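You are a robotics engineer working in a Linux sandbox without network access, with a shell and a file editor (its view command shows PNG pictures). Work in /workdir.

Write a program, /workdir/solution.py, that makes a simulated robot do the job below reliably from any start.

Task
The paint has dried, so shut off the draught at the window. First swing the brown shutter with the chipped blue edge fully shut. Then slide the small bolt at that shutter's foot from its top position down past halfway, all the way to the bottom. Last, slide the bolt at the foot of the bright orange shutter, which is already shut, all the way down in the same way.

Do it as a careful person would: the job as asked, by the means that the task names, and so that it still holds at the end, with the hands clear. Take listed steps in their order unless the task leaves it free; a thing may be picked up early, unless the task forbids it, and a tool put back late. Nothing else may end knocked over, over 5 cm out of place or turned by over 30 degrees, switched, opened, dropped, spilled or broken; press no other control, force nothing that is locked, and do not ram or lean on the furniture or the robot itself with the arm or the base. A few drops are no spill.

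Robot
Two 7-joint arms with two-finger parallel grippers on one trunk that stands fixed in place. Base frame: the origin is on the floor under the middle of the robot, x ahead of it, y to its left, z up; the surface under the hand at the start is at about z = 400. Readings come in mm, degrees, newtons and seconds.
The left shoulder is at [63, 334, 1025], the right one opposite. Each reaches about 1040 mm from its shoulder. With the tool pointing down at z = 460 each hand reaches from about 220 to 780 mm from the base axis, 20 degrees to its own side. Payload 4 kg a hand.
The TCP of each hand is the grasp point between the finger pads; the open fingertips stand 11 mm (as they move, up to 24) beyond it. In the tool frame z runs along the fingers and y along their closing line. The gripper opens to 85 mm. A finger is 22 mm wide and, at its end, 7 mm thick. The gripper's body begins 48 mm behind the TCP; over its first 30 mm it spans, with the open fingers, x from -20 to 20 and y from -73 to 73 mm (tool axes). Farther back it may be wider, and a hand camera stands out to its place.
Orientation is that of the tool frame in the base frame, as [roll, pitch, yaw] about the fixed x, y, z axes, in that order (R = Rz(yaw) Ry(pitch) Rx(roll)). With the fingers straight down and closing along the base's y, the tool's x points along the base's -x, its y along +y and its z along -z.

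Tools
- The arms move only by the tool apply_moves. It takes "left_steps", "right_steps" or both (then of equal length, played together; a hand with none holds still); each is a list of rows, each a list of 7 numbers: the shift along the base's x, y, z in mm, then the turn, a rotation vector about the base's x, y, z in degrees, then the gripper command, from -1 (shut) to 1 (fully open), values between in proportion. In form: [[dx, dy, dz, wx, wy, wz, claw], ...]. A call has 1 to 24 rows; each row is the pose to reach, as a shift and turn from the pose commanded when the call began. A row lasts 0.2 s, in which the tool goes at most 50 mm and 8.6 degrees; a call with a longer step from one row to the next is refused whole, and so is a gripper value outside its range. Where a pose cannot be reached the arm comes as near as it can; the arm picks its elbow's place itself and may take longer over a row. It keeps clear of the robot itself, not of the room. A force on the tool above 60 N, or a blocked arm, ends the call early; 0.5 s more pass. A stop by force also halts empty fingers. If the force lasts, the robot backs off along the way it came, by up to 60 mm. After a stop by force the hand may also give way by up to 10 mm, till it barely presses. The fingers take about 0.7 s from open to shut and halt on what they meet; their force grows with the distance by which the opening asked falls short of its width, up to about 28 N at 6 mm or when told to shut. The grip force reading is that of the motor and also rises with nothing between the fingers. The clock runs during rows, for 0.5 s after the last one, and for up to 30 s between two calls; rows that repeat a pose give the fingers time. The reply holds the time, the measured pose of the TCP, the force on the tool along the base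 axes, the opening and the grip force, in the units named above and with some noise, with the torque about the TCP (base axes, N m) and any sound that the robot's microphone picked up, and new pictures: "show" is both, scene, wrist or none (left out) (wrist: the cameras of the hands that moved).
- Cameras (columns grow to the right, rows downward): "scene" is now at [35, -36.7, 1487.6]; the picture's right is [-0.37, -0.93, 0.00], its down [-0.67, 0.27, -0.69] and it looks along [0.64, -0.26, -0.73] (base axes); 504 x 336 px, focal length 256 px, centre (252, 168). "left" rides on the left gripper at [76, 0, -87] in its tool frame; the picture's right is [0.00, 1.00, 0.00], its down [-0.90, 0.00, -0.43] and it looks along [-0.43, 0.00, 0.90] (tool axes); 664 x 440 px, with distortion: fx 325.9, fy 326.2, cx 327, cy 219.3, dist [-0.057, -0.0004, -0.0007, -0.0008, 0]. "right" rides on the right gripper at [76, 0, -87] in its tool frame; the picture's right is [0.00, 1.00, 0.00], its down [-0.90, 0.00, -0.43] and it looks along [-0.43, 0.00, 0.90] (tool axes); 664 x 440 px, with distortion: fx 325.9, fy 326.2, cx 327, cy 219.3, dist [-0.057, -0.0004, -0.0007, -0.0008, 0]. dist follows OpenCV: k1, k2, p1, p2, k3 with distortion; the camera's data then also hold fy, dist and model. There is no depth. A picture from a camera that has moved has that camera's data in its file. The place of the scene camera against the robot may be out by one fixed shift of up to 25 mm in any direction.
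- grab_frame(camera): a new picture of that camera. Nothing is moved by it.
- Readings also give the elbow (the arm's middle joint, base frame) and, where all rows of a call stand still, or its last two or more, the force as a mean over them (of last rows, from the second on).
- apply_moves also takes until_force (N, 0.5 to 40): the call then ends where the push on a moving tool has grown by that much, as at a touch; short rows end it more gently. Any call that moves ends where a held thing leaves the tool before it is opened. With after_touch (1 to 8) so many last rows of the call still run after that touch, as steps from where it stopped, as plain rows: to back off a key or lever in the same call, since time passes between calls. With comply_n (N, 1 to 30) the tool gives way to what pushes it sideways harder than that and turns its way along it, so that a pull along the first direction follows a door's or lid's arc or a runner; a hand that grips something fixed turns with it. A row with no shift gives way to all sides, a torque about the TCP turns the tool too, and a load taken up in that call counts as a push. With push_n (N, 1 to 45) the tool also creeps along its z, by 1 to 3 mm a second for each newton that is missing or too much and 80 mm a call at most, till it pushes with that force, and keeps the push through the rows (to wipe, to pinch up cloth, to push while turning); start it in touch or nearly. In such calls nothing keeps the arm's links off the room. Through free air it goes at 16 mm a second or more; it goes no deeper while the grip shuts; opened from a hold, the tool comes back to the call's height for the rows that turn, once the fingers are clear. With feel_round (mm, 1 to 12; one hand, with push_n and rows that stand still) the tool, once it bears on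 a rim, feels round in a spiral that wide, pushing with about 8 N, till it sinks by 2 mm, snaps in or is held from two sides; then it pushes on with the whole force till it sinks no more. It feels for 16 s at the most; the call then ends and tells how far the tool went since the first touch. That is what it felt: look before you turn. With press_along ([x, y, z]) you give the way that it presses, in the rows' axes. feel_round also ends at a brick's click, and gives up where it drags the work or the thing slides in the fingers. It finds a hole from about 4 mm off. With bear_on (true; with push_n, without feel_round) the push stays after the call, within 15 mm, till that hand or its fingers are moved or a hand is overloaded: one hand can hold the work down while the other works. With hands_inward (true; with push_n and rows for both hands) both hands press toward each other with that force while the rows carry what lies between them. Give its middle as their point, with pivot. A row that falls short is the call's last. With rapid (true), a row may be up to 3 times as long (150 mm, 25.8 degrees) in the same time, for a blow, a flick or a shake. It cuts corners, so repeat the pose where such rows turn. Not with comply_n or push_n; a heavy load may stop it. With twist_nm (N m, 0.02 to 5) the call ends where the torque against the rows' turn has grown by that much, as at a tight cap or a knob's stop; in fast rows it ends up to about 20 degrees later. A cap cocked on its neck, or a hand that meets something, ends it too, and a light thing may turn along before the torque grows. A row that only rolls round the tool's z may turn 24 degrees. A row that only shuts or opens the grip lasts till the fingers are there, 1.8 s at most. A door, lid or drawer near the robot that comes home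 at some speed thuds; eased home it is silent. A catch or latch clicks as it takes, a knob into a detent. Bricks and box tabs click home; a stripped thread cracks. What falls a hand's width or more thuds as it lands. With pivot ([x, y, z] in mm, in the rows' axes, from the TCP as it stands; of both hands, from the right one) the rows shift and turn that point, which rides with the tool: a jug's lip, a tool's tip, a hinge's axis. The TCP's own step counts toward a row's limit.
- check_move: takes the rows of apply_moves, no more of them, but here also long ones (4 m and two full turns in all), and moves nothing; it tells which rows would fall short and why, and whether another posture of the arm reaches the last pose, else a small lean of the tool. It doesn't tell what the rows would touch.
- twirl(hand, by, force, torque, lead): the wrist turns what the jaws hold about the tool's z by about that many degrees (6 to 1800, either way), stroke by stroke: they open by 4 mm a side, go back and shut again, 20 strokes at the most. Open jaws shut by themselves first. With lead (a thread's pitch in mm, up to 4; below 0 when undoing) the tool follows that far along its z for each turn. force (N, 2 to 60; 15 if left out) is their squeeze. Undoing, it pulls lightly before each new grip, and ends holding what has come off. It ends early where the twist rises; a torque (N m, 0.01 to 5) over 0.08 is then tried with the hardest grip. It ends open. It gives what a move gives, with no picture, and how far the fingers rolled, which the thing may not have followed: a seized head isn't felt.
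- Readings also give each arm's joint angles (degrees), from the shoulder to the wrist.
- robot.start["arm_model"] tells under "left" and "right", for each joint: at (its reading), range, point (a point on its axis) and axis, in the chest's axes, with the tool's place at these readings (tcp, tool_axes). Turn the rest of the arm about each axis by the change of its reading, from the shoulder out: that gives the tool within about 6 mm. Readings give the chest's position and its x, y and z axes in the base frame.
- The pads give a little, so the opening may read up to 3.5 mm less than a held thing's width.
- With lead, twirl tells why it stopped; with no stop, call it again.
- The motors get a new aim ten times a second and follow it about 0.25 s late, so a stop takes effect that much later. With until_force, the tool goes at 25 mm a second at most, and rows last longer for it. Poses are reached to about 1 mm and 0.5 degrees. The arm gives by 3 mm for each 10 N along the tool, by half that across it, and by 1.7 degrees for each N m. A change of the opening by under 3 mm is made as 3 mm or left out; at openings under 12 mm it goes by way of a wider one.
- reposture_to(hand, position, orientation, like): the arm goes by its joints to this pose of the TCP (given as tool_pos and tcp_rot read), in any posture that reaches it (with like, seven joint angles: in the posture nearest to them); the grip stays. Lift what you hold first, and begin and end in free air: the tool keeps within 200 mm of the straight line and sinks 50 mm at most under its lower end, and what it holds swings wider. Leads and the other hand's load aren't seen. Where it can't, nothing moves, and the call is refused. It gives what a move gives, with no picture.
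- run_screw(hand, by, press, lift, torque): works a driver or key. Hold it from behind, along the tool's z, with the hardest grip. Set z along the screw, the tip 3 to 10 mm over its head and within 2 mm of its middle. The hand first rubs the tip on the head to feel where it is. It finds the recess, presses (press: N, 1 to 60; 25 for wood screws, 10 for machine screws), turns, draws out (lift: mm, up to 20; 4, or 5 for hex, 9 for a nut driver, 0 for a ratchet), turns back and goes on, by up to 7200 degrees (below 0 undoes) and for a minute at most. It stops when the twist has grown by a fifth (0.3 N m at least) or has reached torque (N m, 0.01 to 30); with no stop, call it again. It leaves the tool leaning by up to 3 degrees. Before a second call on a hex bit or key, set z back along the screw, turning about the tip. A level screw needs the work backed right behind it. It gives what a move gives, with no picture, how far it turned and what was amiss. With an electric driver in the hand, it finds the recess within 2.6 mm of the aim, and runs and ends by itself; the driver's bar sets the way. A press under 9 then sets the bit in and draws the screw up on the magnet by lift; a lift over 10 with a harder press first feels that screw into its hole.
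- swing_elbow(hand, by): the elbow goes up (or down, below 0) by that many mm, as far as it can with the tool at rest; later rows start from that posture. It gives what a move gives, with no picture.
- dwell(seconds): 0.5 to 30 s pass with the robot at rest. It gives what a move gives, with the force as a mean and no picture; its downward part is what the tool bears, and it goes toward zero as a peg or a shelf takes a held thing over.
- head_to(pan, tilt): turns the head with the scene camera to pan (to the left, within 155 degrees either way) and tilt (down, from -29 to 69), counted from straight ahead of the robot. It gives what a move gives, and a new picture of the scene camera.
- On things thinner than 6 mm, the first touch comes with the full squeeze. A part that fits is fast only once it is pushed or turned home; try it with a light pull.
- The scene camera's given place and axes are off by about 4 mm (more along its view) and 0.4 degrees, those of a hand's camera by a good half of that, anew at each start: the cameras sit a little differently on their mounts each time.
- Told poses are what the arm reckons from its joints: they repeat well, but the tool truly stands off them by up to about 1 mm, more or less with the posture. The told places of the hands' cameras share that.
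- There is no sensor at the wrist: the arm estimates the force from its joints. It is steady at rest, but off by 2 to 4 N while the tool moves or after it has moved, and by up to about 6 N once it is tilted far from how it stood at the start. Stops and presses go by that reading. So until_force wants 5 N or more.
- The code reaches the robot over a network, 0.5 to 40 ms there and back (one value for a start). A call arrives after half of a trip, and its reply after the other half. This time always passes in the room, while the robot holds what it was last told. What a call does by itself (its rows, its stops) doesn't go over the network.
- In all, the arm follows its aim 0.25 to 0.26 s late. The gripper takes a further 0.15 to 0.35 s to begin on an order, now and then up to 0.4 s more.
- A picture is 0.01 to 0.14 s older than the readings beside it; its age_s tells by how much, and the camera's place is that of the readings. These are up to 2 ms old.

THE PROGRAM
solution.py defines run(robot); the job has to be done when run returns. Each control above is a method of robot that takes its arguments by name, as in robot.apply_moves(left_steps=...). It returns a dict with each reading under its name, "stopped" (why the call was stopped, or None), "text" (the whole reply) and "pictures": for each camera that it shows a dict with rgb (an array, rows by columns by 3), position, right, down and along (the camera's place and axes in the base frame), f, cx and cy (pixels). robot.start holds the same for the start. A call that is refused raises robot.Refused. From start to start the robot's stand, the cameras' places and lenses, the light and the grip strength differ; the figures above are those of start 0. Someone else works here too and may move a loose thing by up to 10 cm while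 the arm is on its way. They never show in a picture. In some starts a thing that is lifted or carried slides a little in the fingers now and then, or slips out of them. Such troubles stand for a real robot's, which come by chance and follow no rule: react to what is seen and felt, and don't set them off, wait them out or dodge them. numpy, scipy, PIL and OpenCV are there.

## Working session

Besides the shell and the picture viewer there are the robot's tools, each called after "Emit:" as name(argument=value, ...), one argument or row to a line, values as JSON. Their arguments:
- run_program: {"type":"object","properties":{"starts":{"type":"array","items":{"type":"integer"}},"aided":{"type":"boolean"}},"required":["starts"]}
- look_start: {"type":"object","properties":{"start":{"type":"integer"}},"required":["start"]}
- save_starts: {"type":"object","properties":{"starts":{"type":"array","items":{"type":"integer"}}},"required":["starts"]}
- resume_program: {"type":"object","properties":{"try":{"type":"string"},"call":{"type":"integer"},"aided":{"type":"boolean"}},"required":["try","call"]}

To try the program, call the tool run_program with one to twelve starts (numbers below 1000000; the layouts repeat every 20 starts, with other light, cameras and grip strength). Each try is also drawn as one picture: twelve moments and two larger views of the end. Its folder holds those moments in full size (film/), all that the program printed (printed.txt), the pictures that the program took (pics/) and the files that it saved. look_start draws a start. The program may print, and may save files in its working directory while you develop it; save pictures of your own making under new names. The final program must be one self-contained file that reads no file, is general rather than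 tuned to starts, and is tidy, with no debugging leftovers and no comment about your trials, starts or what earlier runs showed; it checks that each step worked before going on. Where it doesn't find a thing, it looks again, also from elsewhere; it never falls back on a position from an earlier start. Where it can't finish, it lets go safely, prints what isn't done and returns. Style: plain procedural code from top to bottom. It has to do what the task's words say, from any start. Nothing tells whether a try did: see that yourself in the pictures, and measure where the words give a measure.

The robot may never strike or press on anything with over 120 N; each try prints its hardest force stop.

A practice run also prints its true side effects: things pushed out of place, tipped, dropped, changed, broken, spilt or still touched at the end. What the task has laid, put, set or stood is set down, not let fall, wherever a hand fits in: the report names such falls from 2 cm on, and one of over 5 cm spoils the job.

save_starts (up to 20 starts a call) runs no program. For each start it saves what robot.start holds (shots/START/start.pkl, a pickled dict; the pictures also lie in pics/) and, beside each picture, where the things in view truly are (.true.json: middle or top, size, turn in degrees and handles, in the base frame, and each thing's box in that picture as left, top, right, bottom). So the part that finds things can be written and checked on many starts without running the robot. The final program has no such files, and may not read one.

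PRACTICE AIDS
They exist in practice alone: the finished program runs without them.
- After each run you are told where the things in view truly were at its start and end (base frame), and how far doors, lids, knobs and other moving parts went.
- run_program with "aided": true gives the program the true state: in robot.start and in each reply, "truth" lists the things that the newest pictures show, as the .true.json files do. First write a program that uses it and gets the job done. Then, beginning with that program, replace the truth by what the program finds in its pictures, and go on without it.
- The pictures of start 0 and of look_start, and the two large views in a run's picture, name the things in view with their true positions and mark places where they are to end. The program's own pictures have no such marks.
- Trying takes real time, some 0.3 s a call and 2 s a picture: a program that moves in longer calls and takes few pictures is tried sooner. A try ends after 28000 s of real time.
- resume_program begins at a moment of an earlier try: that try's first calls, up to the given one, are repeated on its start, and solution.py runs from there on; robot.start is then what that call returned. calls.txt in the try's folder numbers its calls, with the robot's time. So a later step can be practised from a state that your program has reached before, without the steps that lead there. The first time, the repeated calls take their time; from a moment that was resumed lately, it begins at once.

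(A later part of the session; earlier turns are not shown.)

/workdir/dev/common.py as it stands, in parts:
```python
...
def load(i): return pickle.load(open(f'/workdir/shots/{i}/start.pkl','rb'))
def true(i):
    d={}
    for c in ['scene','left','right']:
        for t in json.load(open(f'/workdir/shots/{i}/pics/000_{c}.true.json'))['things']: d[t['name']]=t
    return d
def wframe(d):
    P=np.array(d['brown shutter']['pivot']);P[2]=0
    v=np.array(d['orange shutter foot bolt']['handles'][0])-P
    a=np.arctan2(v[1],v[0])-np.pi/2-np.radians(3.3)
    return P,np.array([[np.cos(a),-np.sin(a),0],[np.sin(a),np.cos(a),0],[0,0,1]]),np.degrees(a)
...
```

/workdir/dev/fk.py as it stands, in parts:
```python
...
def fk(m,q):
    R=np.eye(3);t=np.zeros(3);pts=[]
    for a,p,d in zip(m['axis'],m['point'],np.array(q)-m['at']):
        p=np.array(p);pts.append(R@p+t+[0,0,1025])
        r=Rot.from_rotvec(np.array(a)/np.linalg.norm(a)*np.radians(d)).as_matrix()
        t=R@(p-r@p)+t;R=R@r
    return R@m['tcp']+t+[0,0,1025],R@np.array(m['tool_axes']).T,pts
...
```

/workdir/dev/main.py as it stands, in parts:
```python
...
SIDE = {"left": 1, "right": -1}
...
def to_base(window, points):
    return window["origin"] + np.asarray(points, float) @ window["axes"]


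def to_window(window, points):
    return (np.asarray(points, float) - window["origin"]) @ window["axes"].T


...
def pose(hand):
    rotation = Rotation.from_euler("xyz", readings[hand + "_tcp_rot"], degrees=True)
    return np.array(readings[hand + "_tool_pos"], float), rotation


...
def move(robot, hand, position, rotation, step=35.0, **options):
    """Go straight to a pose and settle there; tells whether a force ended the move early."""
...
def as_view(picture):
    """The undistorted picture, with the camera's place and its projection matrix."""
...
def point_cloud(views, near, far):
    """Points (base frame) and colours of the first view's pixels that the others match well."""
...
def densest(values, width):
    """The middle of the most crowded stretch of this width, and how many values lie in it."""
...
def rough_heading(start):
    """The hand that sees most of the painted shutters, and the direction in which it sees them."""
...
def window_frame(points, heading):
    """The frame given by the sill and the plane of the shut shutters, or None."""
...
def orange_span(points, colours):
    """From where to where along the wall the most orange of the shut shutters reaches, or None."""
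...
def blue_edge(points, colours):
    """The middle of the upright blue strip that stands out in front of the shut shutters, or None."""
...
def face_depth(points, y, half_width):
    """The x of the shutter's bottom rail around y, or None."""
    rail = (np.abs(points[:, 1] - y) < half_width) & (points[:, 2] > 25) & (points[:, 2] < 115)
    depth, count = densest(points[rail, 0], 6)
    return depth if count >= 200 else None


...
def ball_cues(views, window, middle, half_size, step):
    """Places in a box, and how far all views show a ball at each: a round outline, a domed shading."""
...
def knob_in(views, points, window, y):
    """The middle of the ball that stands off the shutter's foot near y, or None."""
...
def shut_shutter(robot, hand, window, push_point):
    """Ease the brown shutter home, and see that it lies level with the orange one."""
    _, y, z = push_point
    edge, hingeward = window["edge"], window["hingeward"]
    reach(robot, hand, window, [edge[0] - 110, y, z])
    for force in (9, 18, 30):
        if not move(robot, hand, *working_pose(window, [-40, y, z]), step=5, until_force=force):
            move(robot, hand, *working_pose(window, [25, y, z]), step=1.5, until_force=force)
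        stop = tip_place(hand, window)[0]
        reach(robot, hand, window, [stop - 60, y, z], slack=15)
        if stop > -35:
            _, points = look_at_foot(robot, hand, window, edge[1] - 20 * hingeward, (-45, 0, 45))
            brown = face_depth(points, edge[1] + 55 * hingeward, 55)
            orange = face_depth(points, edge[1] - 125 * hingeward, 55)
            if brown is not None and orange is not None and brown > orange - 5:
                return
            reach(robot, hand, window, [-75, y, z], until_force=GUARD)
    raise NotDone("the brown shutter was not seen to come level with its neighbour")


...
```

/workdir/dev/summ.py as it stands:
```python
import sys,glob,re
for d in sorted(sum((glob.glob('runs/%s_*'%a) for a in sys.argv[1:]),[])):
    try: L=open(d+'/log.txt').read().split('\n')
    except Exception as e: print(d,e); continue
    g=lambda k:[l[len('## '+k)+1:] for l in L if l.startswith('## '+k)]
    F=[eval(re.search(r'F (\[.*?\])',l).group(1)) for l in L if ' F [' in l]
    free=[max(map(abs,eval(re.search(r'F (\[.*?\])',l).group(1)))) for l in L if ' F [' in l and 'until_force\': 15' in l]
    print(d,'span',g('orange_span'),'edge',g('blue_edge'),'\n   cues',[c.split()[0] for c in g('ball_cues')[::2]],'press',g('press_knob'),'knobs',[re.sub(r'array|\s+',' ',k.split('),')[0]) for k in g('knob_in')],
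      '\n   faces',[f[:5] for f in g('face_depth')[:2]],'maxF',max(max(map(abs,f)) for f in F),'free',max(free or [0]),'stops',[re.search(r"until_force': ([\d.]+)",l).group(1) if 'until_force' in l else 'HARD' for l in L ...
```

Emit:
run_program(
  starts=[111,112,113,114,115,116,118,119,137],
)

```text
start 111: the program ran to its end; ended at 204 s after 123 calls; force stops 0; side effects: none; picture: runs/013_start111/film.png
truly, at the start (base frame, mm): brown shutter middle [812.0, -323.0, 1291.0], turned to 14.3 degrees (shut 0.0, open 72.0); brown shutter foot bolt middle [739.0, -159.0, 803.0], slid to 0.0 (shut 25.0, open 0.0); orange shutter foot bolt middle [819.0, 278.0, 803.0], slid to 0.0 (shut 25.0, open 0.0)
truly, at the end (base frame, mm): brown shutter middle [856.0, -317.0, 1291.0], turned to -0.0 degrees (shut 0.0, open 72.0); brown shutter foot bolt middle [826.0, -140.0, 778.0], slid to 25.0 (shut 25.0, open 0.0); orange shutter foot bolt middle [819.0, 278.0, 778.0], slid to 25.0 (shut 25.0, open 0.0)
truly, parts that move: brown shutter turns from 0 (shut) to 72 (open) degrees: 14.3 at the start, -0 to 14.3 on the way, -0 at the end; brown shutter foot bolt slides from 25 (shut) to 0 (open) mm: 0 at the start, 0 to 25 on the way, 25 at the end; orange shutter foot bolt slides from 25 (shut) to 0 (open) mm: 0 at the start, 0 to 25 on the way, 25 at the end; bristles turns from 0 (shut) to 28 (open) degrees: 0.2 at the start, 0.2 to 0.2 on the way, 0.2 at the end
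Done: shut the brown shutter
Done: slide its bolt down
Done: slide the orange shutter's bolt down

start 112: the program ran to its end; ended at 211 s after 121 calls; force stops 0; side effects: none; picture: runs/013_start112/film.png
truly, at the start (base frame, mm): brown shutter middle [779.0, -212.0, 1291.0], turned to 14.3 degrees (shut 0.0, open 72.0); brown shutter foot bolt middle [691.0, -55.0, 803.0], slid to 0.0 (shut 25.0, open 0.0); orange shutter foot bolt middle [731.0, 387.0, 803.0], slid to 0.0 (shut 25.0, open 0.0)
truly, at the end (base frame, mm): brown shutter middle [822.0, -202.0, 1291.0], turned to -0.0 degrees (shut 0.0, open 72.0); brown shutter foot bolt middle [776.0, -28.0, 778.0], slid to 25.0 (shut 25.0, open 0.0); orange shutter foot bolt middle [731.0, 387.0, 778.0], slid to 25.0 (shut 25.0, open 0.0)
truly, parts that move: brown shutter turns from 0 (shut) to 72 (open) degrees: 14.3 at the start, -0 to 14.3 on the way, -0 at the end; brown shutter foot bolt slides from 25 (shut) to 0 (open) mm: 0 at the start, 0 to 25 on the way, 25 at the end; orange shutter foot bolt slides from 25 (shut) to 0 (open) mm: 0 at the start, 0 to 25 on the way, 25 at the end; bristles turns from 0 (shut) to 28 (open) degrees: 0.2 at the start, 0.2 to 0.2 on the way, 0.2 at the end
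Done: shut the brown shutter
Done: slide its bolt down
Done: slide the orange shutter's bolt down

start 113: the program ran to its end; ended at 215 s after 122 calls; force stops 0; side effects: none; picture: runs/013_start113/film.png
truly, at the start (base frame, mm): brown shutter middle [755.0, -354.0, 1291.0], turned to 14.3 degrees (shut 0.0, open 72.0); brown shutter foot bolt middle [685.0, -189.0, 803.0], slid to 0.0 (shut 25.0, open 0.0); orange shutter foot bolt middle [774.0, 247.0, 803.0], slid to 0.0 (shut 25.0, open 0.0)
truly, at the end (base frame, mm): brown shutter middle [799.0, -349.0, 1291.0], turned to -0.0 degrees (shut 0.0, open 72.0); brown shutter foot bolt middle [772.0, -171.0, 778.0], slid to 25.0 (shut 25.0, open 0.0); orange shutter foot bolt middle [774.0, 247.0, 778.0], slid to 25.0 (shut 25.0, open 0.0)
truly, parts that move: brown shutter turns from 0 (shut) to 72 (open) degrees: 14.3 at the start, -0 to 14.3 on the way, -0 at the end; brown shutter foot bolt slides from 25 (shut) to 0 (open) mm: 0 at the start, 0 to 25 on the way, 25 at the end; orange shutter foot bolt slides from 25 (shut) to 0 (open) mm: 0 at the start, 0 to 25 on the way, 25 at the end; bristles turns from 0 (shut) to 28 (open) degrees: 0.2 at the start, 0.2 to 0.2 on the way, 0.2 at the end
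Done: shut the brown shutter
Done: slide its bolt down
Done: slide the orange shutter's bolt down

start 114: the program ran to its end; ended at 214 s after 123 calls; force stops 0; side effects: none; picture: runs/013_start114/film.png
truly, at the start (base frame, mm): brown shutter middle [786.0, -398.0, 1291.0], turned to 14.3 degrees (shut 0.0, open 72.0); brown shutter foot bolt middle [729.0, -228.0, 803.0], slid to 0.0 (shut 25.0, open 0.0); orange shutter foot bolt middle [850.0, 200.0, 803.0], slid to 0.0 (shut 25.0, open 0.0)
truly, at the end (base frame, mm): brown shutter middle [831.0, -396.0, 1291.0], turned to -0.0 degrees (shut 0.0, open 72.0); brown shutter foot bolt middle [817.0, -217.0, 778.0], slid to 25.0 (shut 25.0, open 0.0); orange shutter foot bolt middle [850.0, 200.0, 778.0], slid to 25.0 (shut 25.0, open 0.0)
truly, parts that move: brown shutter turns from 0 (shut) to 72 (open) degrees: 14.3 at the start, -0 to 14.3 on the way, -0 at the end; brown shutter foot bolt slides from 25 (shut) to 0 (open) mm: 0 at the start, 0 to 25 on the way, 25 at the end; orange shutter foot bolt slides from 25 (shut) to 0 (open) mm: 0 at the start, 0 to 25 on the way, 25 at the end; bristles turns from 0 (shut) to 28 (open) degrees: 0.2 at the start, 0.2 to 0.2 on the way, 0.2 at the end
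Done: shut the brown shutter
Done: slide its bolt down
Done: slide the orange shutter's bolt down

start 115: the program ran to its end; ended at 221 s after 125 calls; force stops 0; side effects: none; picture: runs/013_start115/film.png
truly, at the start (base frame, mm): brown shutter middle [802.0, -329.0, 1291.0], turned to 14.3 degrees (shut 0.0, open 72.0); brown shutter foot bolt middle [725.0, -166.0, 803.0], slid to 0.0 (shut 25.0, open 0.0); orange shutter foot bolt middle [793.0, 273.0, 803.0], slid to 0.0 (shut 25.0, open 0.0)
truly, at the end (base frame, mm): brown shutter middle [846.0, -321.0, 1291.0], turned to -0.0 degrees (shut 0.0, open 72.0); brown shutter foot bolt middle [811.0, -145.0, 778.0], slid to 25.0 (shut 25.0, open 0.0); orange shutter foot bolt middle [793.0, 273.0, 778.0], slid to 25.0 (shut 25.0, open 0.0)
truly, parts that move: brown shutter turns from 0 (shut) to 72 (open) degrees: 14.3 at the start, -0 to 14.3 on the way, -0 at the end; brown shutter foot bolt slides from 25 (shut) to 0 (open) mm: 0 at the start, 0 to 25 on the way, 25 at the end; orange shutter foot bolt slides from 25 (shut) to 0 (open) mm: 0 at the start, 0 to 25 on the way, 25 at the end; bristles turns from 0 (shut) to 28 (open) degrees: 0.2 at the start, 0.2 to 0.2 on the way, 0.2 at the end
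Done: shut the brown shutter
Done: slide its bolt down
Done: slide the orange shutter's bolt down

start 116: the program ran to its end; ended at 204 s after 123 calls; force stops 0; side effects: none; picture: runs/013_start116/film.png
truly, at the start (base frame, mm): brown shutter middle [778.0, -428.0, 1291.0], turned to 14.3 degrees (shut 0.0, open 72.0); brown shutter foot bolt middle [727.0, -256.0, 803.0], slid to 0.0 (shut 25.0, open 0.0); orange shutter foot bolt middle [861.0, 167.0, 803.0], slid to 0.0 (shut 25.0, open 0.0)
truly, at the end (base frame, mm): brown shutter middle [823.0, -428.0, 1291.0], turned to -0.0 degrees (shut 0.0, open 72.0); orange shutter foot bolt middle [861.0, 167.0, 778.0], slid to 25.0 (shut 25.0, open 0.0)
truly, parts that move: brown shutter turns from 0 (shut) to 72 (open) degrees: 14.3 at the start, -0 to 14.3 on the way, -0 at the end; brown shutter foot bolt slides from 25 (shut) to 0 (open) mm: 0 at the start, 0 to 25 on the way, 25 at the end; orange shutter foot bolt slides from 25 (shut) to 0 (open) mm: 0 at the start, 0 to 25 on the way, 25 at the end; bristles turns from 0 (shut) to 28 (open) degrees: 0.2 at the start, 0.2 to 0.2 on the way, 0.2 at the end
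Done: shut the brown shutter
Done: slide its bolt down
Done: slide the orange shutter's bolt down

start 118: the program ran to its end; ended at 195 s after 119 calls; force stops 0; side effects: none; picture: runs/013_start118/film.png
truly, at the start (base frame, mm): brown shutter middle [830.0, -246.0, 1291.0], turned to 14.3 degrees (shut 0.0, open 72.0); brown shutter foot bolt middle [742.0, -89.0, 803.0], slid to 0.0 (shut 25.0, open 0.0); orange shutter foot bolt middle [781.0, 353.0, 803.0], slid to 0.0 (shut 25.0, open 0.0)
truly, at the end (base frame, mm): brown shutter middle [873.0, -236.0, 1291.0], turned to -0.0 degrees (shut 0.0, open 72.0); brown shutter foot bolt middle [827.0, -62.0, 778.0], slid to 25.0 (shut 25.0, open 0.0); orange shutter foot bolt middle [781.0, 353.0, 778.0], slid to 25.0 (shut 25.0, open 0.0)
truly, parts that move: brown shutter turns from 0 (shut) to 72 (open) degrees: 14.3 at the start, -0 to 14.3 on the way, -0 at the end; brown shutter foot bolt slides from 25 (shut) to 0 (open) mm: 0 at the start, 0 to 25 on the way, 25 at the end; orange shutter foot bolt slides from 25 (shut) to 0 (open) mm: 0 at the start, 0 to 25 on the way, 25 at the end; bristles turns from 0 (shut) to 28 (open) degrees: 0.2 at the start, 0.2 to 0.2 on the way, 0.2 at the end
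Done: shut the brown shutter
Done: slide its bolt down
Done: slide the orange shutter's bolt down

start 119: the program ran to its end; ended at 213 s after 120 calls; force stops 0; side effects: none; picture: runs/013_start119/film.png
truly, at the start (base frame, mm): brown shutter middle [808.0, -258.0, 1291.0], turned to 14.3 degrees (shut 0.0, open 72.0); brown shutter foot bolt middle [723.0, -99.0, 803.0], slid to 0.0 (shut 25.0, open 0.0); orange shutter foot bolt middle [771.0, 343.0, 803.0], slid to 0.0 (shut 25.0, open 0.0)
truly, at the end (base frame, mm): brown shutter middle [852.0, -248.0, 1291.0], turned to -0.0 degrees (shut 0.0, open 72.0); orange shutter foot bolt middle [771.0, 343.0, 778.0], slid to 25.0 (shut 25.0, open 0.0)
truly, parts that move: brown shutter turns from 0 (shut) to 72 (open) degrees: 14.3 at the start, -0 to 14.3 on the way, -0 at the end; brown shutter foot bolt slides from 25 (shut) to 0 (open) mm: 0 at the start, 0 to 25 on the way, 25 at the end; orange shutter foot bolt slides from 25 (shut) to 0 (open) mm: 0 at the start, 0 to 25 on the way, 25 at the end; bristles turns from 0 (shut) to 28 (open) degrees: 0.2 at the start, 0.2 to 0.2 on the way, 0.2 at the end
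Done: shut the brown shutter
Done: slide its bolt down
Done: slide the orange shutter's bolt down

start 137: the program ran to its end; ended at 227 s after 119 calls; force stops 0; side effects: none; picture: runs/013_start137/film.png
truly, at the start (base frame, mm): brown shutter middle [782.0, 391.0, 1291.0], turned to 14.3 degrees (shut 0.0, open 72.0); brown shutter foot bolt middle [610.0, 443.0, 803.0], slid to 0.0 (shut 25.0, open 0.0); orange shutter foot bolt middle [332.0, 790.0, 803.0], slid to 0.0 (shut 25.0, open 0.0); orange shutter middle [471.0, 709.0, 1292.0], turned to 0.0 degrees (shut 0.0, open 100.0)
truly, at the end (base frame, mm): brown shutter middle [806.0, 428.0, 1291.0], turned to -0.0 degrees (shut 0.0, open 72.0); brown shutter foot bolt middle [653.0, 522.0, 778.0], slid to 25.0 (shut 25.0, open 0.0); orange shutter foot bolt middle [332.0, 790.0, 778.0], slid to 25.0 (shut 25.0, open 0.0); orange shutter middle [471.0, 709.0, 1292.0], turned to -0.0 degrees (shut 0.0, open 100.0); dull red shutter middle [147.0, 980.0, 1291.0], turned to 0.0 degrees (shut 0.0, open 100.0)
truly, parts that move: brown shutter turns from 0 (shut) to 72 (open) degrees: 14.3 at the start, -0 to 14.3 on the way, -0 at the end; brown shutter foot bolt slides from 25 (shut) to 0 (open) mm: 0 at the start, 0 to 25 on the way, 25 at the end; orange shutter foot bolt slides from 25 (shut) to 0 (open) mm: 0 at the start, 0 to 25 on the way, 25 at the end; orange shutter turns from 0 (shut) to 100 (open) degrees: 0 at the start, 0 to 0 on the way, -0 at the end; dull red shutter turns from 0 (shut) to 100 (open) degrees: 0 at the start, 0 to 0 on the way, 0 at the end; bristles turns from 0 (shut) to 28 (open) degrees: 0.2 at the start, 0.2 to 0.2 on the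 way, 0.2 at the end
Done: shut the brown shutter
Done: slide its bolt down
Done: slide the orange shutter's bolt down
```

```bash
cd /workdir && python dev/summ.py 013; cat dev/fk.py; cat dev/common.py | head -60
```

```text
runs/013_start111 span ['[-10. 280.]'] edge ['[ -74.1 -133.4  331.3]'] 
   cues ['0.269', '0.219', '0.365', '0.276'] press ['True', 'True'] knobs ['( ([ -36.4, -156.9, 89.5]', '( ([ -36.8, -156.9, 65. ]', '( ([-31.8, 263. , 91. ]', '( ([-31.4, 263. , 66. ]'] 
   faces ['-8.45', '-7.56'] maxF 27.9 free 3.5 stops ['9'] repos 2 refused 0 short 0 notes set()
runs/013_start112 span ['[  0. 320.]'] edge ['[-77.3 -92.2 306.4]'] 
   cues ['0.283', '0.255', '0.384', '0.292'] press ['True', 'True'] knobs ['( ([ -39.2, -113.7, 97. ]', '( ([ -40.1, -113.7, 72.5]', '( ([-35.8, 303.5, 95.5]', '( ([-36.4, 303. , 71. ]'] 
   faces ['-11.3', '-8.88'] maxF 26.6 free 2.7 stops ['9'] repos 2 refused 0 short 0 notes set()
runs/013_start113 span ['[-20. 260.]'] edge ['[ -76.9 -145.6  313.5]'] 
   cues ['0.231', '0.256', '0.346', '0.320'] press ['True', 'True'] knobs ['( ([ -24.1, -166.1, 91.5]', '( ([ -26.9, -166.6, 68. ]', '( ([-30.4, 250. , 90.5]', '( ([-30.6, 250. , 66. ]'] 
   faces ['2.840', '2.784'] maxF 29.0 free 1.9 stops ['9'] repos 2 refused 0 short 0 notes set()
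runs/013_start114 span ['[-10. 300.]'] edge ['[ -69.9 -116.8  286.2]'] 
   cues ['0.270', '0.251', '0.370', '0.307'] press ['True', 'True'] knobs ['( ([ -28.1, -138.3, 96.5]', '( ([ -28.5, -138.3, 72. ]', '( ([-33., 281., 91.]', '( ([-32.4, 281.5, 65.5]'] 
   faces ['1.008', '-1.71'] maxF 30.8 free 2.8 stops ['9'] repos 2 refused 0 short 0 notes set()
runs/013_start115 span ['[-40. 250.]'] edge ['[ -76.4 -159.8  324.9]'] 
   cues ['0.281', '0.226', '0.374', '0.292'] press ['True', 'True'] knobs ['( ([ -27.5, -179.3, 90.5]', '( ([ -29.5, -179.8, 66.5]', '( ([-34.7, 237. , 92. ]', '( ([-34.4, 237. , 67. ]'] 
   faces ['0.066', '0.320'] maxF 29.2 free 2.8 stops ['9'] repos 2 refused 0 short 0 notes set()
runs/013_start116 span ['[-20. 270.]'] edge ['[ -72.  -138.2  301.8]'] 
   cues ['0.289', '0.238', '0.363', '0.318'] press ['True', 'True'] knobs ['( ([ -33.7, -160.2, 95. ]', '( ([ -34. , -160.7, 70.5]', '( ([-31.9, 259. , 95. ]', '( ([-32.3, 259. , 71. ]'] 
   faces ['-5.46', '-5.77'] maxF 32.8 free 3.1 stops ['9'] repos 2 refused 0 short 0 notes set()
runs/013_start118 span ['[-20. 280.]'] edge ['[ -76.  -135.   325.3]'] 
   cues ['0.244', '0.225', '0.346', '0.301'] press ['True', 'True'] knobs ['( ([ -30.6, -156. , 85.5]', '( ([ -34.1, -157. , 63. ]', '( ([-33.2, 263. , 91.5]', '( ([-34.2, 263. , 67. ]'] 
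   faces ['-4.89', '-1.52'] maxF 28.7 free 3.9 stops ['9'] repos 2 refused 0 short 0 notes set()
runs/013_start119 span ['[-20. 290.]'] edge ['[ -76.1 -122.5  293.2]'] 
   cues ['0.261', '0.272', '0.373', '0.332'] press ['True', 'True'] knobs ['( ([ -37.5, -143.5, 99.5]', '( ([ -38.5, -143.5, 75. ]', '( ([-34.2, 274.5, 94. ]', '( ([-34.6, 274.5, 69.5]'] 
   faces ['-9.17', '-9.90'] maxF 31.1 free 2.9 stops ['9'] repos 2 refused 0 short 0 notes set()
runs/013_start137 span ['[-50. 270.]'] edge ['[ -79.5 -146.5  307.9]'] 
   cues ['0.279', '0.242', '0.361', '0.319'] press ['True', 'True'] knobs ['( ([ -31.7, -168. , 88. ]', '( ([ -34., -169., 64.]', '( ([-32.2, 249. , 89. ]', '( ([-32.2, 249.5, 64. ]'] 
   faces ['-4.83', '-4.10'] maxF 28.0 free 4.2 stops ['9'] repos 2 refused 0 short 0 notes set()
from common import *
from scipy.spatial.transform import Rotation as Rot
def fk(m,q):
    R=np.eye(3);t=np.zeros(3);pts=[]
    for a,p,d in zip(m['axis'],m['point'],np.array(q)-m['at']):
        p=np.array(p);pts.append(R@p+t+[0,0,1025])
        r=Rot.from_rotvec(np.array(a)/np.linalg.norm(a)*np.radians(d)).as_matrix()
        t=R@(p-r@p)+t;R=R@r
    return R@m['tcp']+t+[0,0,1025],R@np.array(m['tool_axes']).T,pts
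if __name__=='__main__':
    s=load(9);P,R,a=wframe(true(9));m=s['arm_model']['right']
    q0=np.array(m['at']);q1=np.array([21,8,-10,118,35,25,130.]);print(q0)
    for u in np.linspace(0,1,11):
        p,T,_=fk(m,q0+(q1-q0)*u);print('%.1f'%u,'j7 %.0f'%(q0+(q1-q0)*u)[6],'tcp',(p-P)@R,'cam',(p+T@[76,0,-87]-P)@R)
    seen=set()
    for i in starts():
        s=load(i)
        try:P,R,a=wframe(true(i))
        except KeyError: continue
        o=[]
        for h,sd in(('left',1),('right',-1)):
            d=np.array(s[h+'_tool_pos'])-[63,334*sd,0]
            o+=[np.hypot(*d[:2]),-sd*np.degrees(np.arctan2(d[1],d[0])),d[2],s[h+'_joint angles'][2],s[h+'_joint angles'][6],*((s[h+'_tool_pos']-P)@R)[:2]]
        if i<20 or i%20==17 or i>1014: print(i,round(a),np.array(o).round().astype(int))
import pickle,json,os,numpy as np,cv2
np.set_printoptions(precision=1,suppress=True,linewidth=200)
def starts(): return sorted(int(d) for d in os.listdir('/workdir/shots'))
def load(i): return pickle.load(open(f'/workdir/shots/{i}/start.pkl','rb'))
def true(i):
    d={}
    for c in ['scene','left','right']:
        for t in json.load(open(f'/workdir/shots/{i}/pics/000_{c}.true.json'))['things']: d[t['name']]=t
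    return d
def wframe(d):
    P=np.array(d['brown shutter']['pivot']);P[2]=0
    v=np.array(d['orange shutter foot bolt']['handles'][0])-P
    a=np.arctan2(v[1],v[0])-np.pi/2-np.radians(3.3)
    return P,np.array([[np.cos(a),-np.sin(a),0],[np.sin(a),np.cos(a),0],[0,0,1]]),np.degrees(a)
def grid(ims,n):
    ims=list(ims)
    while len(ims)%n: ims.append(np.zeros_like(ims[0]))
    return np.vstack([np.hstack(ims[r:r+n]) for r in range(0,len(ims),n)])
def project(pic,pts):
    d=np.asarray(pts,float)-pic['position']
    z=d@pic['along']; x=d@pic['right']/z; y=d@pic['down']/z
    k=pic.get('dist',[0,0,0,0,0]); r2=x*x+y*y; s=1+k[0]*r2+k[1]*r2*r2
    xd=x*s+2*k[2]*x*y+k[3]*(r2+2*x*x); yd=y*s+k[2]*(r2+2*y*y)+2*k[3]*x*y
    return np.stack([pic['cx']+pic['f']*xd,pic['cy']+pic.get('fy',pic['f'])*yd],-1)
```

View /workdir/runs/013_start137/film.png

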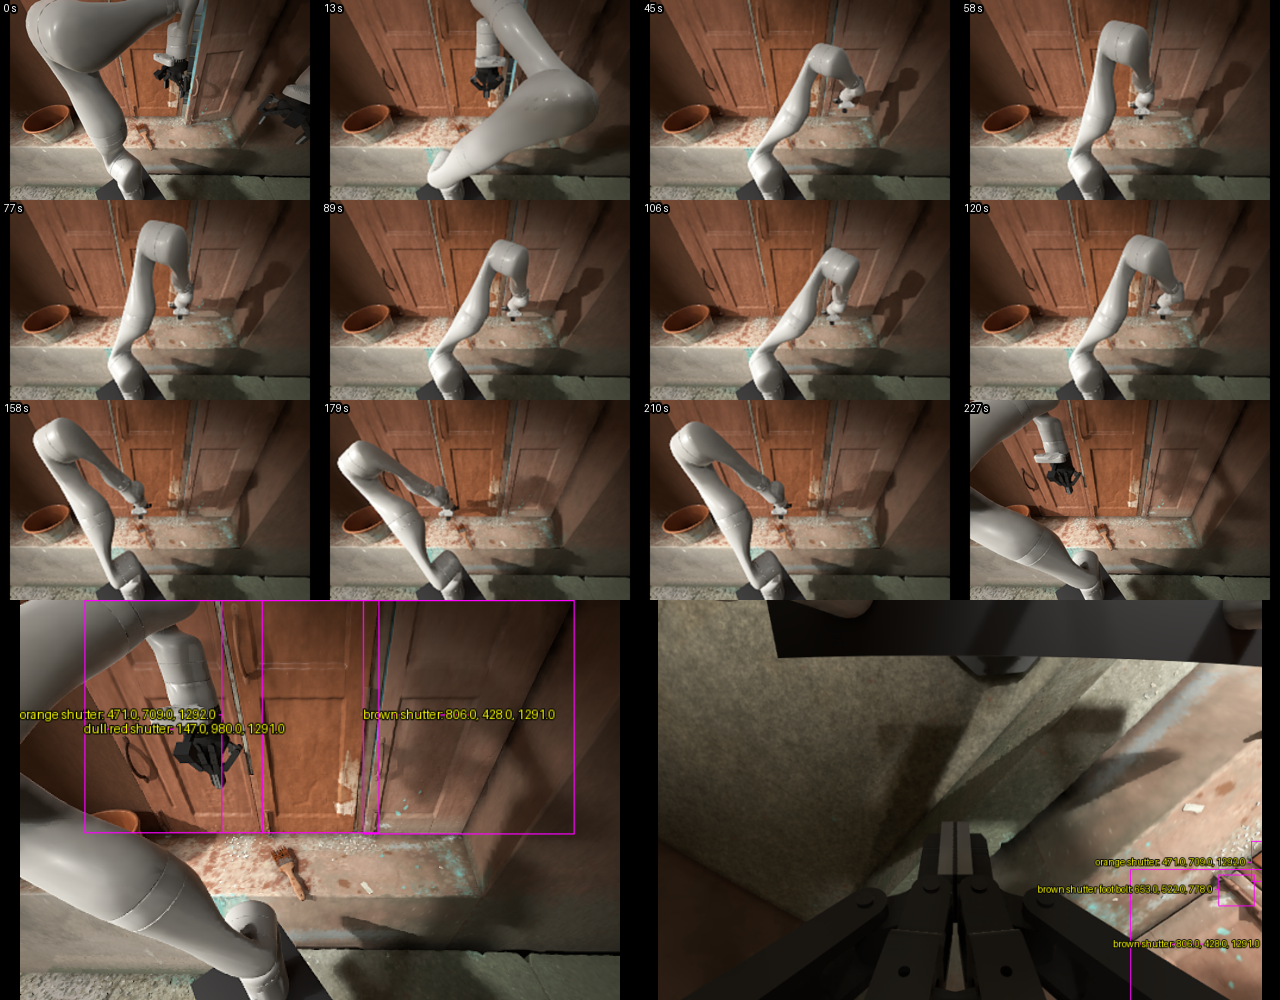

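```bash
cd /workdir/dev && cat > t18.py <<'EOF'
from fk import *
import glob,re,sys
def clear(p):
    # distance to the masonry right of the recess, under the sill, and to the shutters
    x,y,z=p
    jamb=np.hypot(max(-290-x,0),max(y,0))
    sill=np.hypot(max(-290-x,0),max(z-720,0))
    return jamb,sill,-15-x
for d in sorted(sum((glob.glob('../runs/%s_*'%a) for a in sys.argv[1:]),[])):
    n=int(d.split('start')[1]); i=n%20
    for j in (i,i+20,i+40):
        try: P,R,a=wframe(true(j)); break
        except KeyError: pass
    s=load(j)
    L=open(d+'/log.txt').read().split('\n')
    K=[eval(re.search(r'array\((\[[^\]]*\])\)\)',l).group(1)) for l in L if l.startswith('## knob_in') and 'None' not in l]
    K=(np.array(K)-P)@R
    e=[k-[-44,356 if k[1]<500 else 774,812] for k in K[::2]]
    slide=[];cur=[];best=[1e9]*3;last={h:np.array(s[h+'_joint angles']) for h in('left','right')};first={'left':1,'right':1}
    for l in L:
        if l.startswith('## press_knob'):
            f=np.array(cur[:-2]); mv=-np.diff(f[:,0])>1.5; slide.append((f[1:,1][mv][-4:].mean().round(1),f[-1,1],(f[:,0][np.argmax(f[:,1]>f[0,1]+2)]-f[-1,0]).round(1)));cur=[]
        if l.startswith('## knob_in'): cur=[]
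        m=re.match(r'(\w+) (\w+) t \S+ (\[.*?\]) F (\[.*?\]) J (\[.*?\])',l)
        if m:
            h=m[2];q=np.array(eval(m[5]))
            if 'until' not in l: cur.append((eval(m[3])[2],eval(m[4])[2]))
            for u in (np.linspace(0,1,25) if m[1]=='repos' else [1]):
                t,T,pts=fk(s['arm_model'][h],last[h]+(q-last[h])*u)
                body=[(pts[3]+(pts[5]-pts[3])*w,65) for w in np.linspace(0,1,6)]+[(t-T[:,2]*w,50) for w in(100,150,200,250)]+[(t+T@[76,y,-87],25) for y in(-40,0,40)]+[(t,20)]
                for p,r in body:
                    c=clear((p-P)@R); best[0]=min(best[0],c[0]-r); best[1]=min(best[1],c[1]-r)
                    if r>=50: best[2]=min(best[2],c[2]-r)
            last[h]=q
    print(n,'err',*e,'slide/end/travel',*[tuple(map(float,x)) for x in slide],'clear',np.array(best).round())
EOF
python t18.py 011 012 013
```

```text
0 err [-1.1  0.3  1.2] [-3.3 -1.5  1.7] slide/end/travel (10.0, 30.3, 25.5) (10.1, 28.4, 25.9) clear [194.  68.  20.]
17 err [-2.6 -0.9  3.4] [-2.5 -0.5  3.4] slide/end/travel (12.4, 30.1, 25.7) (14.4, 33.3, 36.9) clear [199.  69.  20.]
9 err [-0.6  1.9  1.5] [-1.9  1.5 -2. ] slide/end/travel (11.1, 26.0, 25.8) (8.4, 27.6, 25.5) clear [142.  69.  20.]
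1 err [-1.3 -0.3  4.1] [-1.4  1.2  2.6] slide/end/travel (15.5, 29.5, 30.9) (5.4, 26.8, 25.5) clear [81. 69. 20.]
10 err [ 0.8 -1.8 -1.6] [ 4.2  0.5 -2.6] slide/end/travel (16.4, 31.6, 25.5) (13.6, 29.8, 25.3) clear [142.  72.  20.]
2 err [0.1 0.2 1.4] [1.4 2.1 1.9] slide/end/travel (7.4, 27.5, 25.7) (14.4, 29.2, 25.8) clear [189.  71.  20.]
3 err [ 1.1 -2.4  2.3] [-2.1 -3.3  2.8] slide/end/travel (9.6, 28.5, 25.6) (6.5, 29.0, 25.4) clear [186.  70.  20.]
4 err [-3.1  2.9  1.2] [ 1.2 -0.7  2.7] slide/end/travel (17.3, 33.3, 25.8) (10.4, 29.2, 25.6) clear [164.  68.  20.]
5 err [ 2.7 -2.6 -3.2] [1.  1.  1.3] slide/end/travel (4.4, 25.7, 25.7) (7.9, 26.7, 25.3) clear [189.  72.  19.]
6 err [-1.6 -0.5  2. ] [ 0.1 -1.1  0.5] slide/end/travel (8.8, 28.3, 25.8) (8.6, 30.4, 25.5) clear [194.  70.  21.]
7 err [-5.8 -0.3  1.6] [ 2.1  1.  -0.9] slide/end/travel (7.6, 27.4, 25.6) (7.8, 27.1, 25.4) clear [196.  68.  20.]
8 err [0.4 2.3 2.7] [-2.5 -0.7  1.7] slide/end/travel (8.4, 26.6, 25.5) (13.5, 31.3, 25.7) clear [192.  69.  20.]
111 err [-2.5 -2.5  0.7] [ 0.6 -0.6  2.2] slide/end/travel (14.0, 27.8, 25.4) (11.2, 27.9, 36.7) clear [190.  69.  20.]
112 err [-3.4 -0.6  2.1] [-1.4 -1.4  0.6] slide/end/travel (13.6, 26.6, 25.3) (5.3, 25.8, 25.6) clear [139.  69.  20.]
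113 err [2.6 0.4 3.7] [-3.3 -1.5  2.7] slide/end/travel (15.4, 29.0, 25.6) (13.5, 28.2, 25.8) clear [130.  70.  20.]
114 err [-2.1 -0.1  4.1] [ 0.4  1.2 -1.4] slide/end/travel (6.3, 27.6, 25.5) (8.8, 30.8, 25.7) clear [156.  70.  21.]
115 err [ 0.6 -0.6  2.1] [-6.7 -2.3  3.6] slide/end/travel (10.6, 27.6, 25.5) (13.9, 29.2, 28.1) clear [176.  67.  19.]
116 err [ 1.2 -0.8  0.1] [1.7 0.5 0.1] slide/end/travel (16.2, 32.8, 26.0) (5.0, 26.3, 25.5) clear [191.  72.  19.]
118 err [ 5.7  0.  -2.8] [1.  0.9 3.2] slide/end/travel (5.9, 25.3, 25.6) (12.0, 28.7, 25.8) clear [191.  73.  21.]
119 err [-1.9 -1.   2.6] [ 3.5 -1.  -2.9] slide/end/travel (15.8, 29.9, 25.9) (14.4, 31.1, 25.7) clear [174.  69.  21.]
137 err [-0.3  0.9  1.5] [-2.3 -0.   2.5] slide/end/travel (8.9, 24.8, 25.9) (6.6, 28.0, 31.9) clear [201.  70.  20.]
```

```bash
cd /workdir/dev && nproc && cat > t19.py <<'EOF'
from common import *
import glob,sys,main as M
from multiprocessing import Pool
cv2.setNumThreads(1)
def spoil(pics,kind,rng):
    g={'none':[1,1,1],'dark':[.6]*3,'bright':[1.5]*3,'warm':[1.12,1,.85],'cold':[.88,1,1.15],'green':[.93,1.08,.93],'blur':[1]*3,'grain':[1]*3}[kind]
    out=[]
    for p in pics:
        im=p['rgb'].astype(np.float32)*np.float32(g)
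        if kind=='blur': im=cv2.GaussianBlur(im,(0,0),1.0)
        if kind=='grain': im+=rng.normal(0,4,im.shape)
        out.append(dict(p,rgb=im.clip(0,255).round().astype(np.uint8)))
    return out
def job(d):
    n=int(d.split('start')[1]); i=n%20
    for j in (i,i+20,i+40):
        try: P,R,a=wframe(true(j)); break
        except KeyError: pass
    pics=pickle.load(open(d+'/pics.pkl','rb'));rng=np.random.default_rng(n);o=[]
    al=pics[0]['along'];hd=np.degrees(np.arctan2(al[1],al[0]))
    for kind in ['none','dark','bright','warm','cold','green','blur','grain']:
        V=[M.as_view(p) for p in spoil(pics[:3],kind,rng)]
        pts,col=M.point_cloud(V,250,1200); w=M.window_frame(pts,hd)
        if w is None: o.append(kind+':NOWIN');continue
        pts=M.to_window(w,pts); sp=M.orange_span(pts,col); e=M.blue_edge(pts,col)
        W=lambda p:(M.to_base(w,p)-P)@R
        r,g,b=col.T; f=pts[(b>r)&(g>r)&(b>np.log(80))&(pts[:,0]<-15)&(pts[:,2]>35)]
        f=f[np.abs(f[:,1]-M.densest(f[:,1],20)[0])<15]; cells=(np.unique(f[:,2]//10,return_counts=True)[1]>=10).sum()
        o.append('%s:%s/%s(%d)'%(kind[:2],'X' if sp is None else '%+.0f'%(W([0,sp[1]-20,0])[1]-774),'X' if e is None else '%+.0f'%(W(e)[1]-377),cells))
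    return '%d %.0f '%(n,pics[0]['rgb'].mean())+' '.join(o)
if __name__=='__main__':
    for l in Pool(4).imap(job,sorted(sum((glob.glob('../runs/%s_*'%a) for a in sys.argv[1:]),[]))): print(l,flush=True)
EOF
time python t19.py 011 012 013
```

```text
2
0 105 no:-8/+1(23) da:-8/+1(23) br:-9/+0(23) wa:-9/-1(13) co:-8/+1(37) gr:-8/+1(23) bl:-8/+1(24) gr:-9/+1(24)
17 84 no:+1/+0(30) da:+1/+0(30) br:+1/+0(30) wa:+1/+1(19) co:+1/+1(43) gr:+1/+0(30) bl:+1/+0(30) gr:+1/+0(30)
9 102 no:+4/+2(25) da:+4/+2(25) br:+4/+2(24) wa:+4/+1(15) co:+4/+3(40) gr:+4/+2(25) bl:+4/+2(26) gr:+4/+2(25)
1 102 no:-1/-0(23) da:-1/-0(23) br:-1/-0(21) wa:-1/-2(10) co:-1/+0(34) gr:-1/-0(23) bl:-1/-0(23) gr:-0/-0(23)
10 99 no:-9/+2(22) da:-8/+2(22) br:-8/+2(22) wa:-9/+1(11) co:-8/+3(36) gr:-8/+2(22) bl:-9/+3(22) gr:-8/+2(22)
2 93 no:-3/+2(24) da:-2/+2(24) br:-3/+2(24) wa:-3/+2(14) co:-3/+2(38) gr:-3/+2(24) bl:-3/+2(24) gr:-2/+2(24)
3 96 no:-5/-4(21) da:-5/-4(21) br:-5/-4(21) wa:-5/-7(8) co:-5/-4(32) gr:-5/-4(21) bl:-5/-4(22) gr:-5/-4(21)
4 95 no:-2/-0(21) da:-2/-0(21) br:-2/-0(21) wa:-2/-3(8) co:-2/-0(32) gr:-2/-0(21) bl:-3/-0(21) gr:-2/-0(21)
5 93 no:-6/+2(23) da:-6/+2(23) br:-6/+1(21) wa:-6/-1(8) co:-6/+2(31) gr:-6/+2(23) bl:-7/+2(23) gr:-6/+2(23)
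6 91 no:-3/+0(25) da:-3/+0(25) br:-4/-0(24) wa:-3/-1(14) co:-3/+0(39) gr:-3/+0(25) bl:-3/+0(24) gr:-4/+0(24)
7 87 no:-4/+1(23) da:-3/+1(23) br:-4/+1(24) wa:-4/-1(10) co:-3/+1(33) gr:-4/+1(23) bl:-4/+1(24) gr:-3/+1(23)
8 91 no:-7/-1(20) da:-6/-1(20) br:-7/-1(20) wa:-7/-3(11) co:-7/-1(33) gr:-7/-1(20) bl:-7/-1(20) gr:-6/-1(20)
111 104 no:-4/-0(25) da:-4/-0(25) br:-4/+1(22) wa:-4/-1(12) co:-4/+0(37) gr:-4/-0(25) bl:-4/-0(25) gr:-4/-0(25)
112 115 no:-4/-0(20) da:-4/-0(20) br:-3/+0(16) wa:-4/-3(8) co:-4/-0(30) gr:-4/-0(20) bl:-2/-0(20) gr:-3/-0(20)
113 101 no:-12/-0(22) da:-12/-0(22) br:-12/-0(22) wa:-12/-2(12) co:-12/+0(36) gr:-12/-0(22) bl:-12/-0(22) gr:-10/-0(22)
114 102 no:-2/+1(19) da:-2/+1(19) br:-3/+1(16) wa:-2/-1(8) co:-2/+1(27) gr:-3/+1(19) bl:-2/+1(19) gr:-3/+1(19)
115 92 no:-10/-2(25) da:-10/-2(25) br:-10/-2(24) wa:-10/-3(15) co:-10/-2(39) gr:-10/-2(25) bl:-10/-2(24) gr:-9/-2(24)
116 103 no:-7/+0(21) da:-7/+0(21) br:-7/+0(20) wa:-7/-2(10) co:-7/-0(35) gr:-7/+0(21) bl:-7/+0(21) gr:-7/+0(21)
118 86 no:-3/-0(24) da:-3/-0(24) br:-3/-0(24) wa:-3/-2(12) co:-3/-0(35) gr:-3/-0(24) bl:-3/-0(23) gr:-3/-0(24)
119 94 no:-6/-1(19) da:-5/-1(20) br:-6/-1(19) wa:-6/-2(11) co:-6/-1(34) gr:-6/-1(19) bl:-6/-1(20) gr:-5/-1(19)
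137 86 no:+1/+1(22) da:+1/+1(22) br:+1/+1(22) wa:+1/+1(13) co:+1/+2(35) gr:+1/+1(22) bl:-1/+1(22) gr:-7/+1(22)
real	1m31.276s
user	2m34.775s
sys	0m11.007s
```

```bash
cd /workdir/dev && cat > t20.py <<'EOF'
from t19 import *
def job2(d):
    n=int(d.split('start')[1]); i=n%20
    for j in (i,i+20,i+40):
        try: P,R,a=wframe(true(j)); break
        except KeyError: pass
    pics=pickle.load(open(d+'/pics.pkl','rb'));rng=np.random.default_rng(n);o=[]
    al=pics[0]['along'];hd=np.degrees(np.arctan2(al[1],al[0]))
    pts,col=M.point_cloud([M.as_view(p) for p in pics[:3]],250,1200); w=M.window_frame(pts,hd)
    for k,Y in((6,356),(16,774)):
        t=M.to_window(w,P+R@[-44,Y,812])
        for kind in ['dark','bright','blur','grain']:
            V=[M.as_view(p) for p in spoil(pics[k:k+5],kind,rng)]
            pts=M.to_window(w,M.point_cloud([V[2],V[1],V[3]],120,400)[0])
            f=M.face_depth(pts,t[1],100)
            if f is None: o.append('NOFACE');continue
            s,ol,dm=M.ball_cues(V,w,np.array([f-30,t[1],90]),(8,60,46),1);L=ol*dm
            far=np.linalg.norm((s-t)[:,1:],axis=1)>12
            kn=M.knob_in(V,pts,w,t[1])
            o.append('%.2f/%.2f%s'%(L[~far].max(),L[far].max(),'X' if kn is None else '(%+.0f)'%(kn-t)[0]))
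    return '%d '%n+' '.join(o)
if __name__=='__main__':
    for l in Pool(2).imap(job2,sorted(sum((glob.glob('../runs/%s_*'%a) for a in sys.argv[1:]),[]))): print(l,flush=True)
EOF
time python t20.py 011 013
```

```text
0 0.26/0.05(-1) 0.26/0.05(-1) 0.25/0.05(-1) 0.26/0.05(-1) 0.39/0.08(-3) 0.37/0.09(-3) 0.39/0.08(-3) 0.39/0.08(-3)
17 0.23/0.06(-3) 0.23/0.06(-3) 0.24/0.06(-3) 0.23/0.06(-2) 0.38/0.07(-3) 0.38/0.07(-3) 0.38/0.07(-3) 0.38/0.07(-2)
9 0.29/0.06(-1) 0.30/0.06(-0) 0.29/0.06(-1) 0.30/0.05(-0) 0.36/0.06(-2) 0.33/0.07(-2) 0.35/0.07(-2) 0.35/0.07(-2)
111 0.27/0.05(-3) 0.28/0.05(-3) 0.26/0.05(-2) 0.27/0.05(-3) 0.36/0.06(+1) 0.35/0.06(+1) 0.36/0.06(+1) 0.35/0.06(+1)
112 0.29/0.06(-3) 0.29/0.06(-3) 0.27/0.07(-3) 0.29/0.06(-2) 0.38/0.07(-4) 0.36/0.08(-1) 0.39/0.08(-5) 0.37/0.07(-2)
113 0.23/0.07(+1) 0.23/0.08(+1) 0.24/0.07(+1) 0.22/0.08(+1) 0.36/0.07(-3) 0.36/0.07(-3) 0.36/0.07(-3) 0.36/0.07(-3)
114 0.27/0.06(-2) 0.27/0.07(-2) 0.26/0.10(-2) 0.28/0.06(-2) 0.36/0.07(+0) 0.36/0.07(+0) 0.36/0.08(+0) 0.36/0.07(+0)
115 0.28/0.05(+1) 0.28/0.05(+1) 0.27/0.05(+1) 0.28/0.05(+1) 0.38/0.07(-7) 0.38/0.07(-7) 0.38/0.07(-7) 0.38/0.07(-7)
116 0.28/0.05(+1) 0.28/0.05(+1) 0.28/0.06(+1) 0.28/0.05(+1) 0.37/0.06(+2) 0.36/0.06(+2) 0.37/0.06(+2) 0.36/0.06(+2)
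118 0.24/0.05(+6) 0.25/0.05(+6) 0.24/0.06(+6) 0.24/0.05(+3) 0.35/0.08(+1) 0.35/0.08(+1) 0.35/0.08(-0) 0.33/0.07(+1)
119 0.26/0.05(-2) 0.26/0.06(-2) 0.25/0.05(-2) 0.26/0.05(-2) 0.38/0.07(+3) 0.37/0.07(+3) 0.40/0.06(+3) 0.39/0.07(+3)
137 0.30/0.05(-1) 0.30/0.05(-1) 0.30/0.05(-0) 0.30/0.05(-0) 0.37/0.06(-2) 0.35/0.06(-2) 0.37/0.07(-2) 0.35/0.06(-3)
real	1m33.797s
user	2m49.294s
sys	0m9.316s
```

```bash
cd /workdir && python - <<'EOF'
s=open('dev/main.py').read()
s=s.replace("""    for force in (9, 18, 30):
""","""    for force, tolerance in ((9, 5), (16, 7), (25, 9)):
""").replace("brown > orange - 5:","brown > orange - tolerance:")
open('dev/main.py','w').write(s)
EOF
cat > dev/fault.py <<'EOF'

# ---- fault injection
_cnt={}
def _fail(name,rule):
    g=globals()[name]
    def f(*a,**k):
        _cnt[name]=_cnt.get(name,0)+1
        return rule(_cnt[name],g(*a,**k),a)
    globals()[name]=f
EOF
cat > dev/faultA.py <<'EOF'
_fail('blue_edge',lambda n,o,a:None if n<=4 and not (n==4 and o is not None) else o)
_fail('face_depth',lambda n,o,a:None if n<=4 else o)
_fail('knob_in',lambda n,o,a:None if n in(1,2,3,6,7,8) else o)
EOF
cat dev/main.py dev/wrap.py dev/fault.py dev/faultA.py > solution.py
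```

```text
(no output)
```

```bash
cd /workdir && cat > dev/faultA.py <<'EOF'
_fail('blue_edge',lambda n,o,a:None if _cnt.get('blind',1) else o)
_sv=survey
def survey(robot):
    start={h:pose(h) for h in SIDE}
    try: _sv(robot)
    except NotDone as e: print('first survey:',e)
    _cnt['blind']=0
    h=rough_heading(robot.start)[0]; move(robot,h,*start[h])
    return _sv(robot)
_fail('face_depth',lambda n,o,a:None if n<=4 else o)
_fail('knob_in',lambda n,o,a:None if n in(1,2,3,6,7,8) else o)
EOF
cat dev/main.py dev/wrap.py dev/fault.py dev/faultA.py > solution.py
```

```text
(no output)
```

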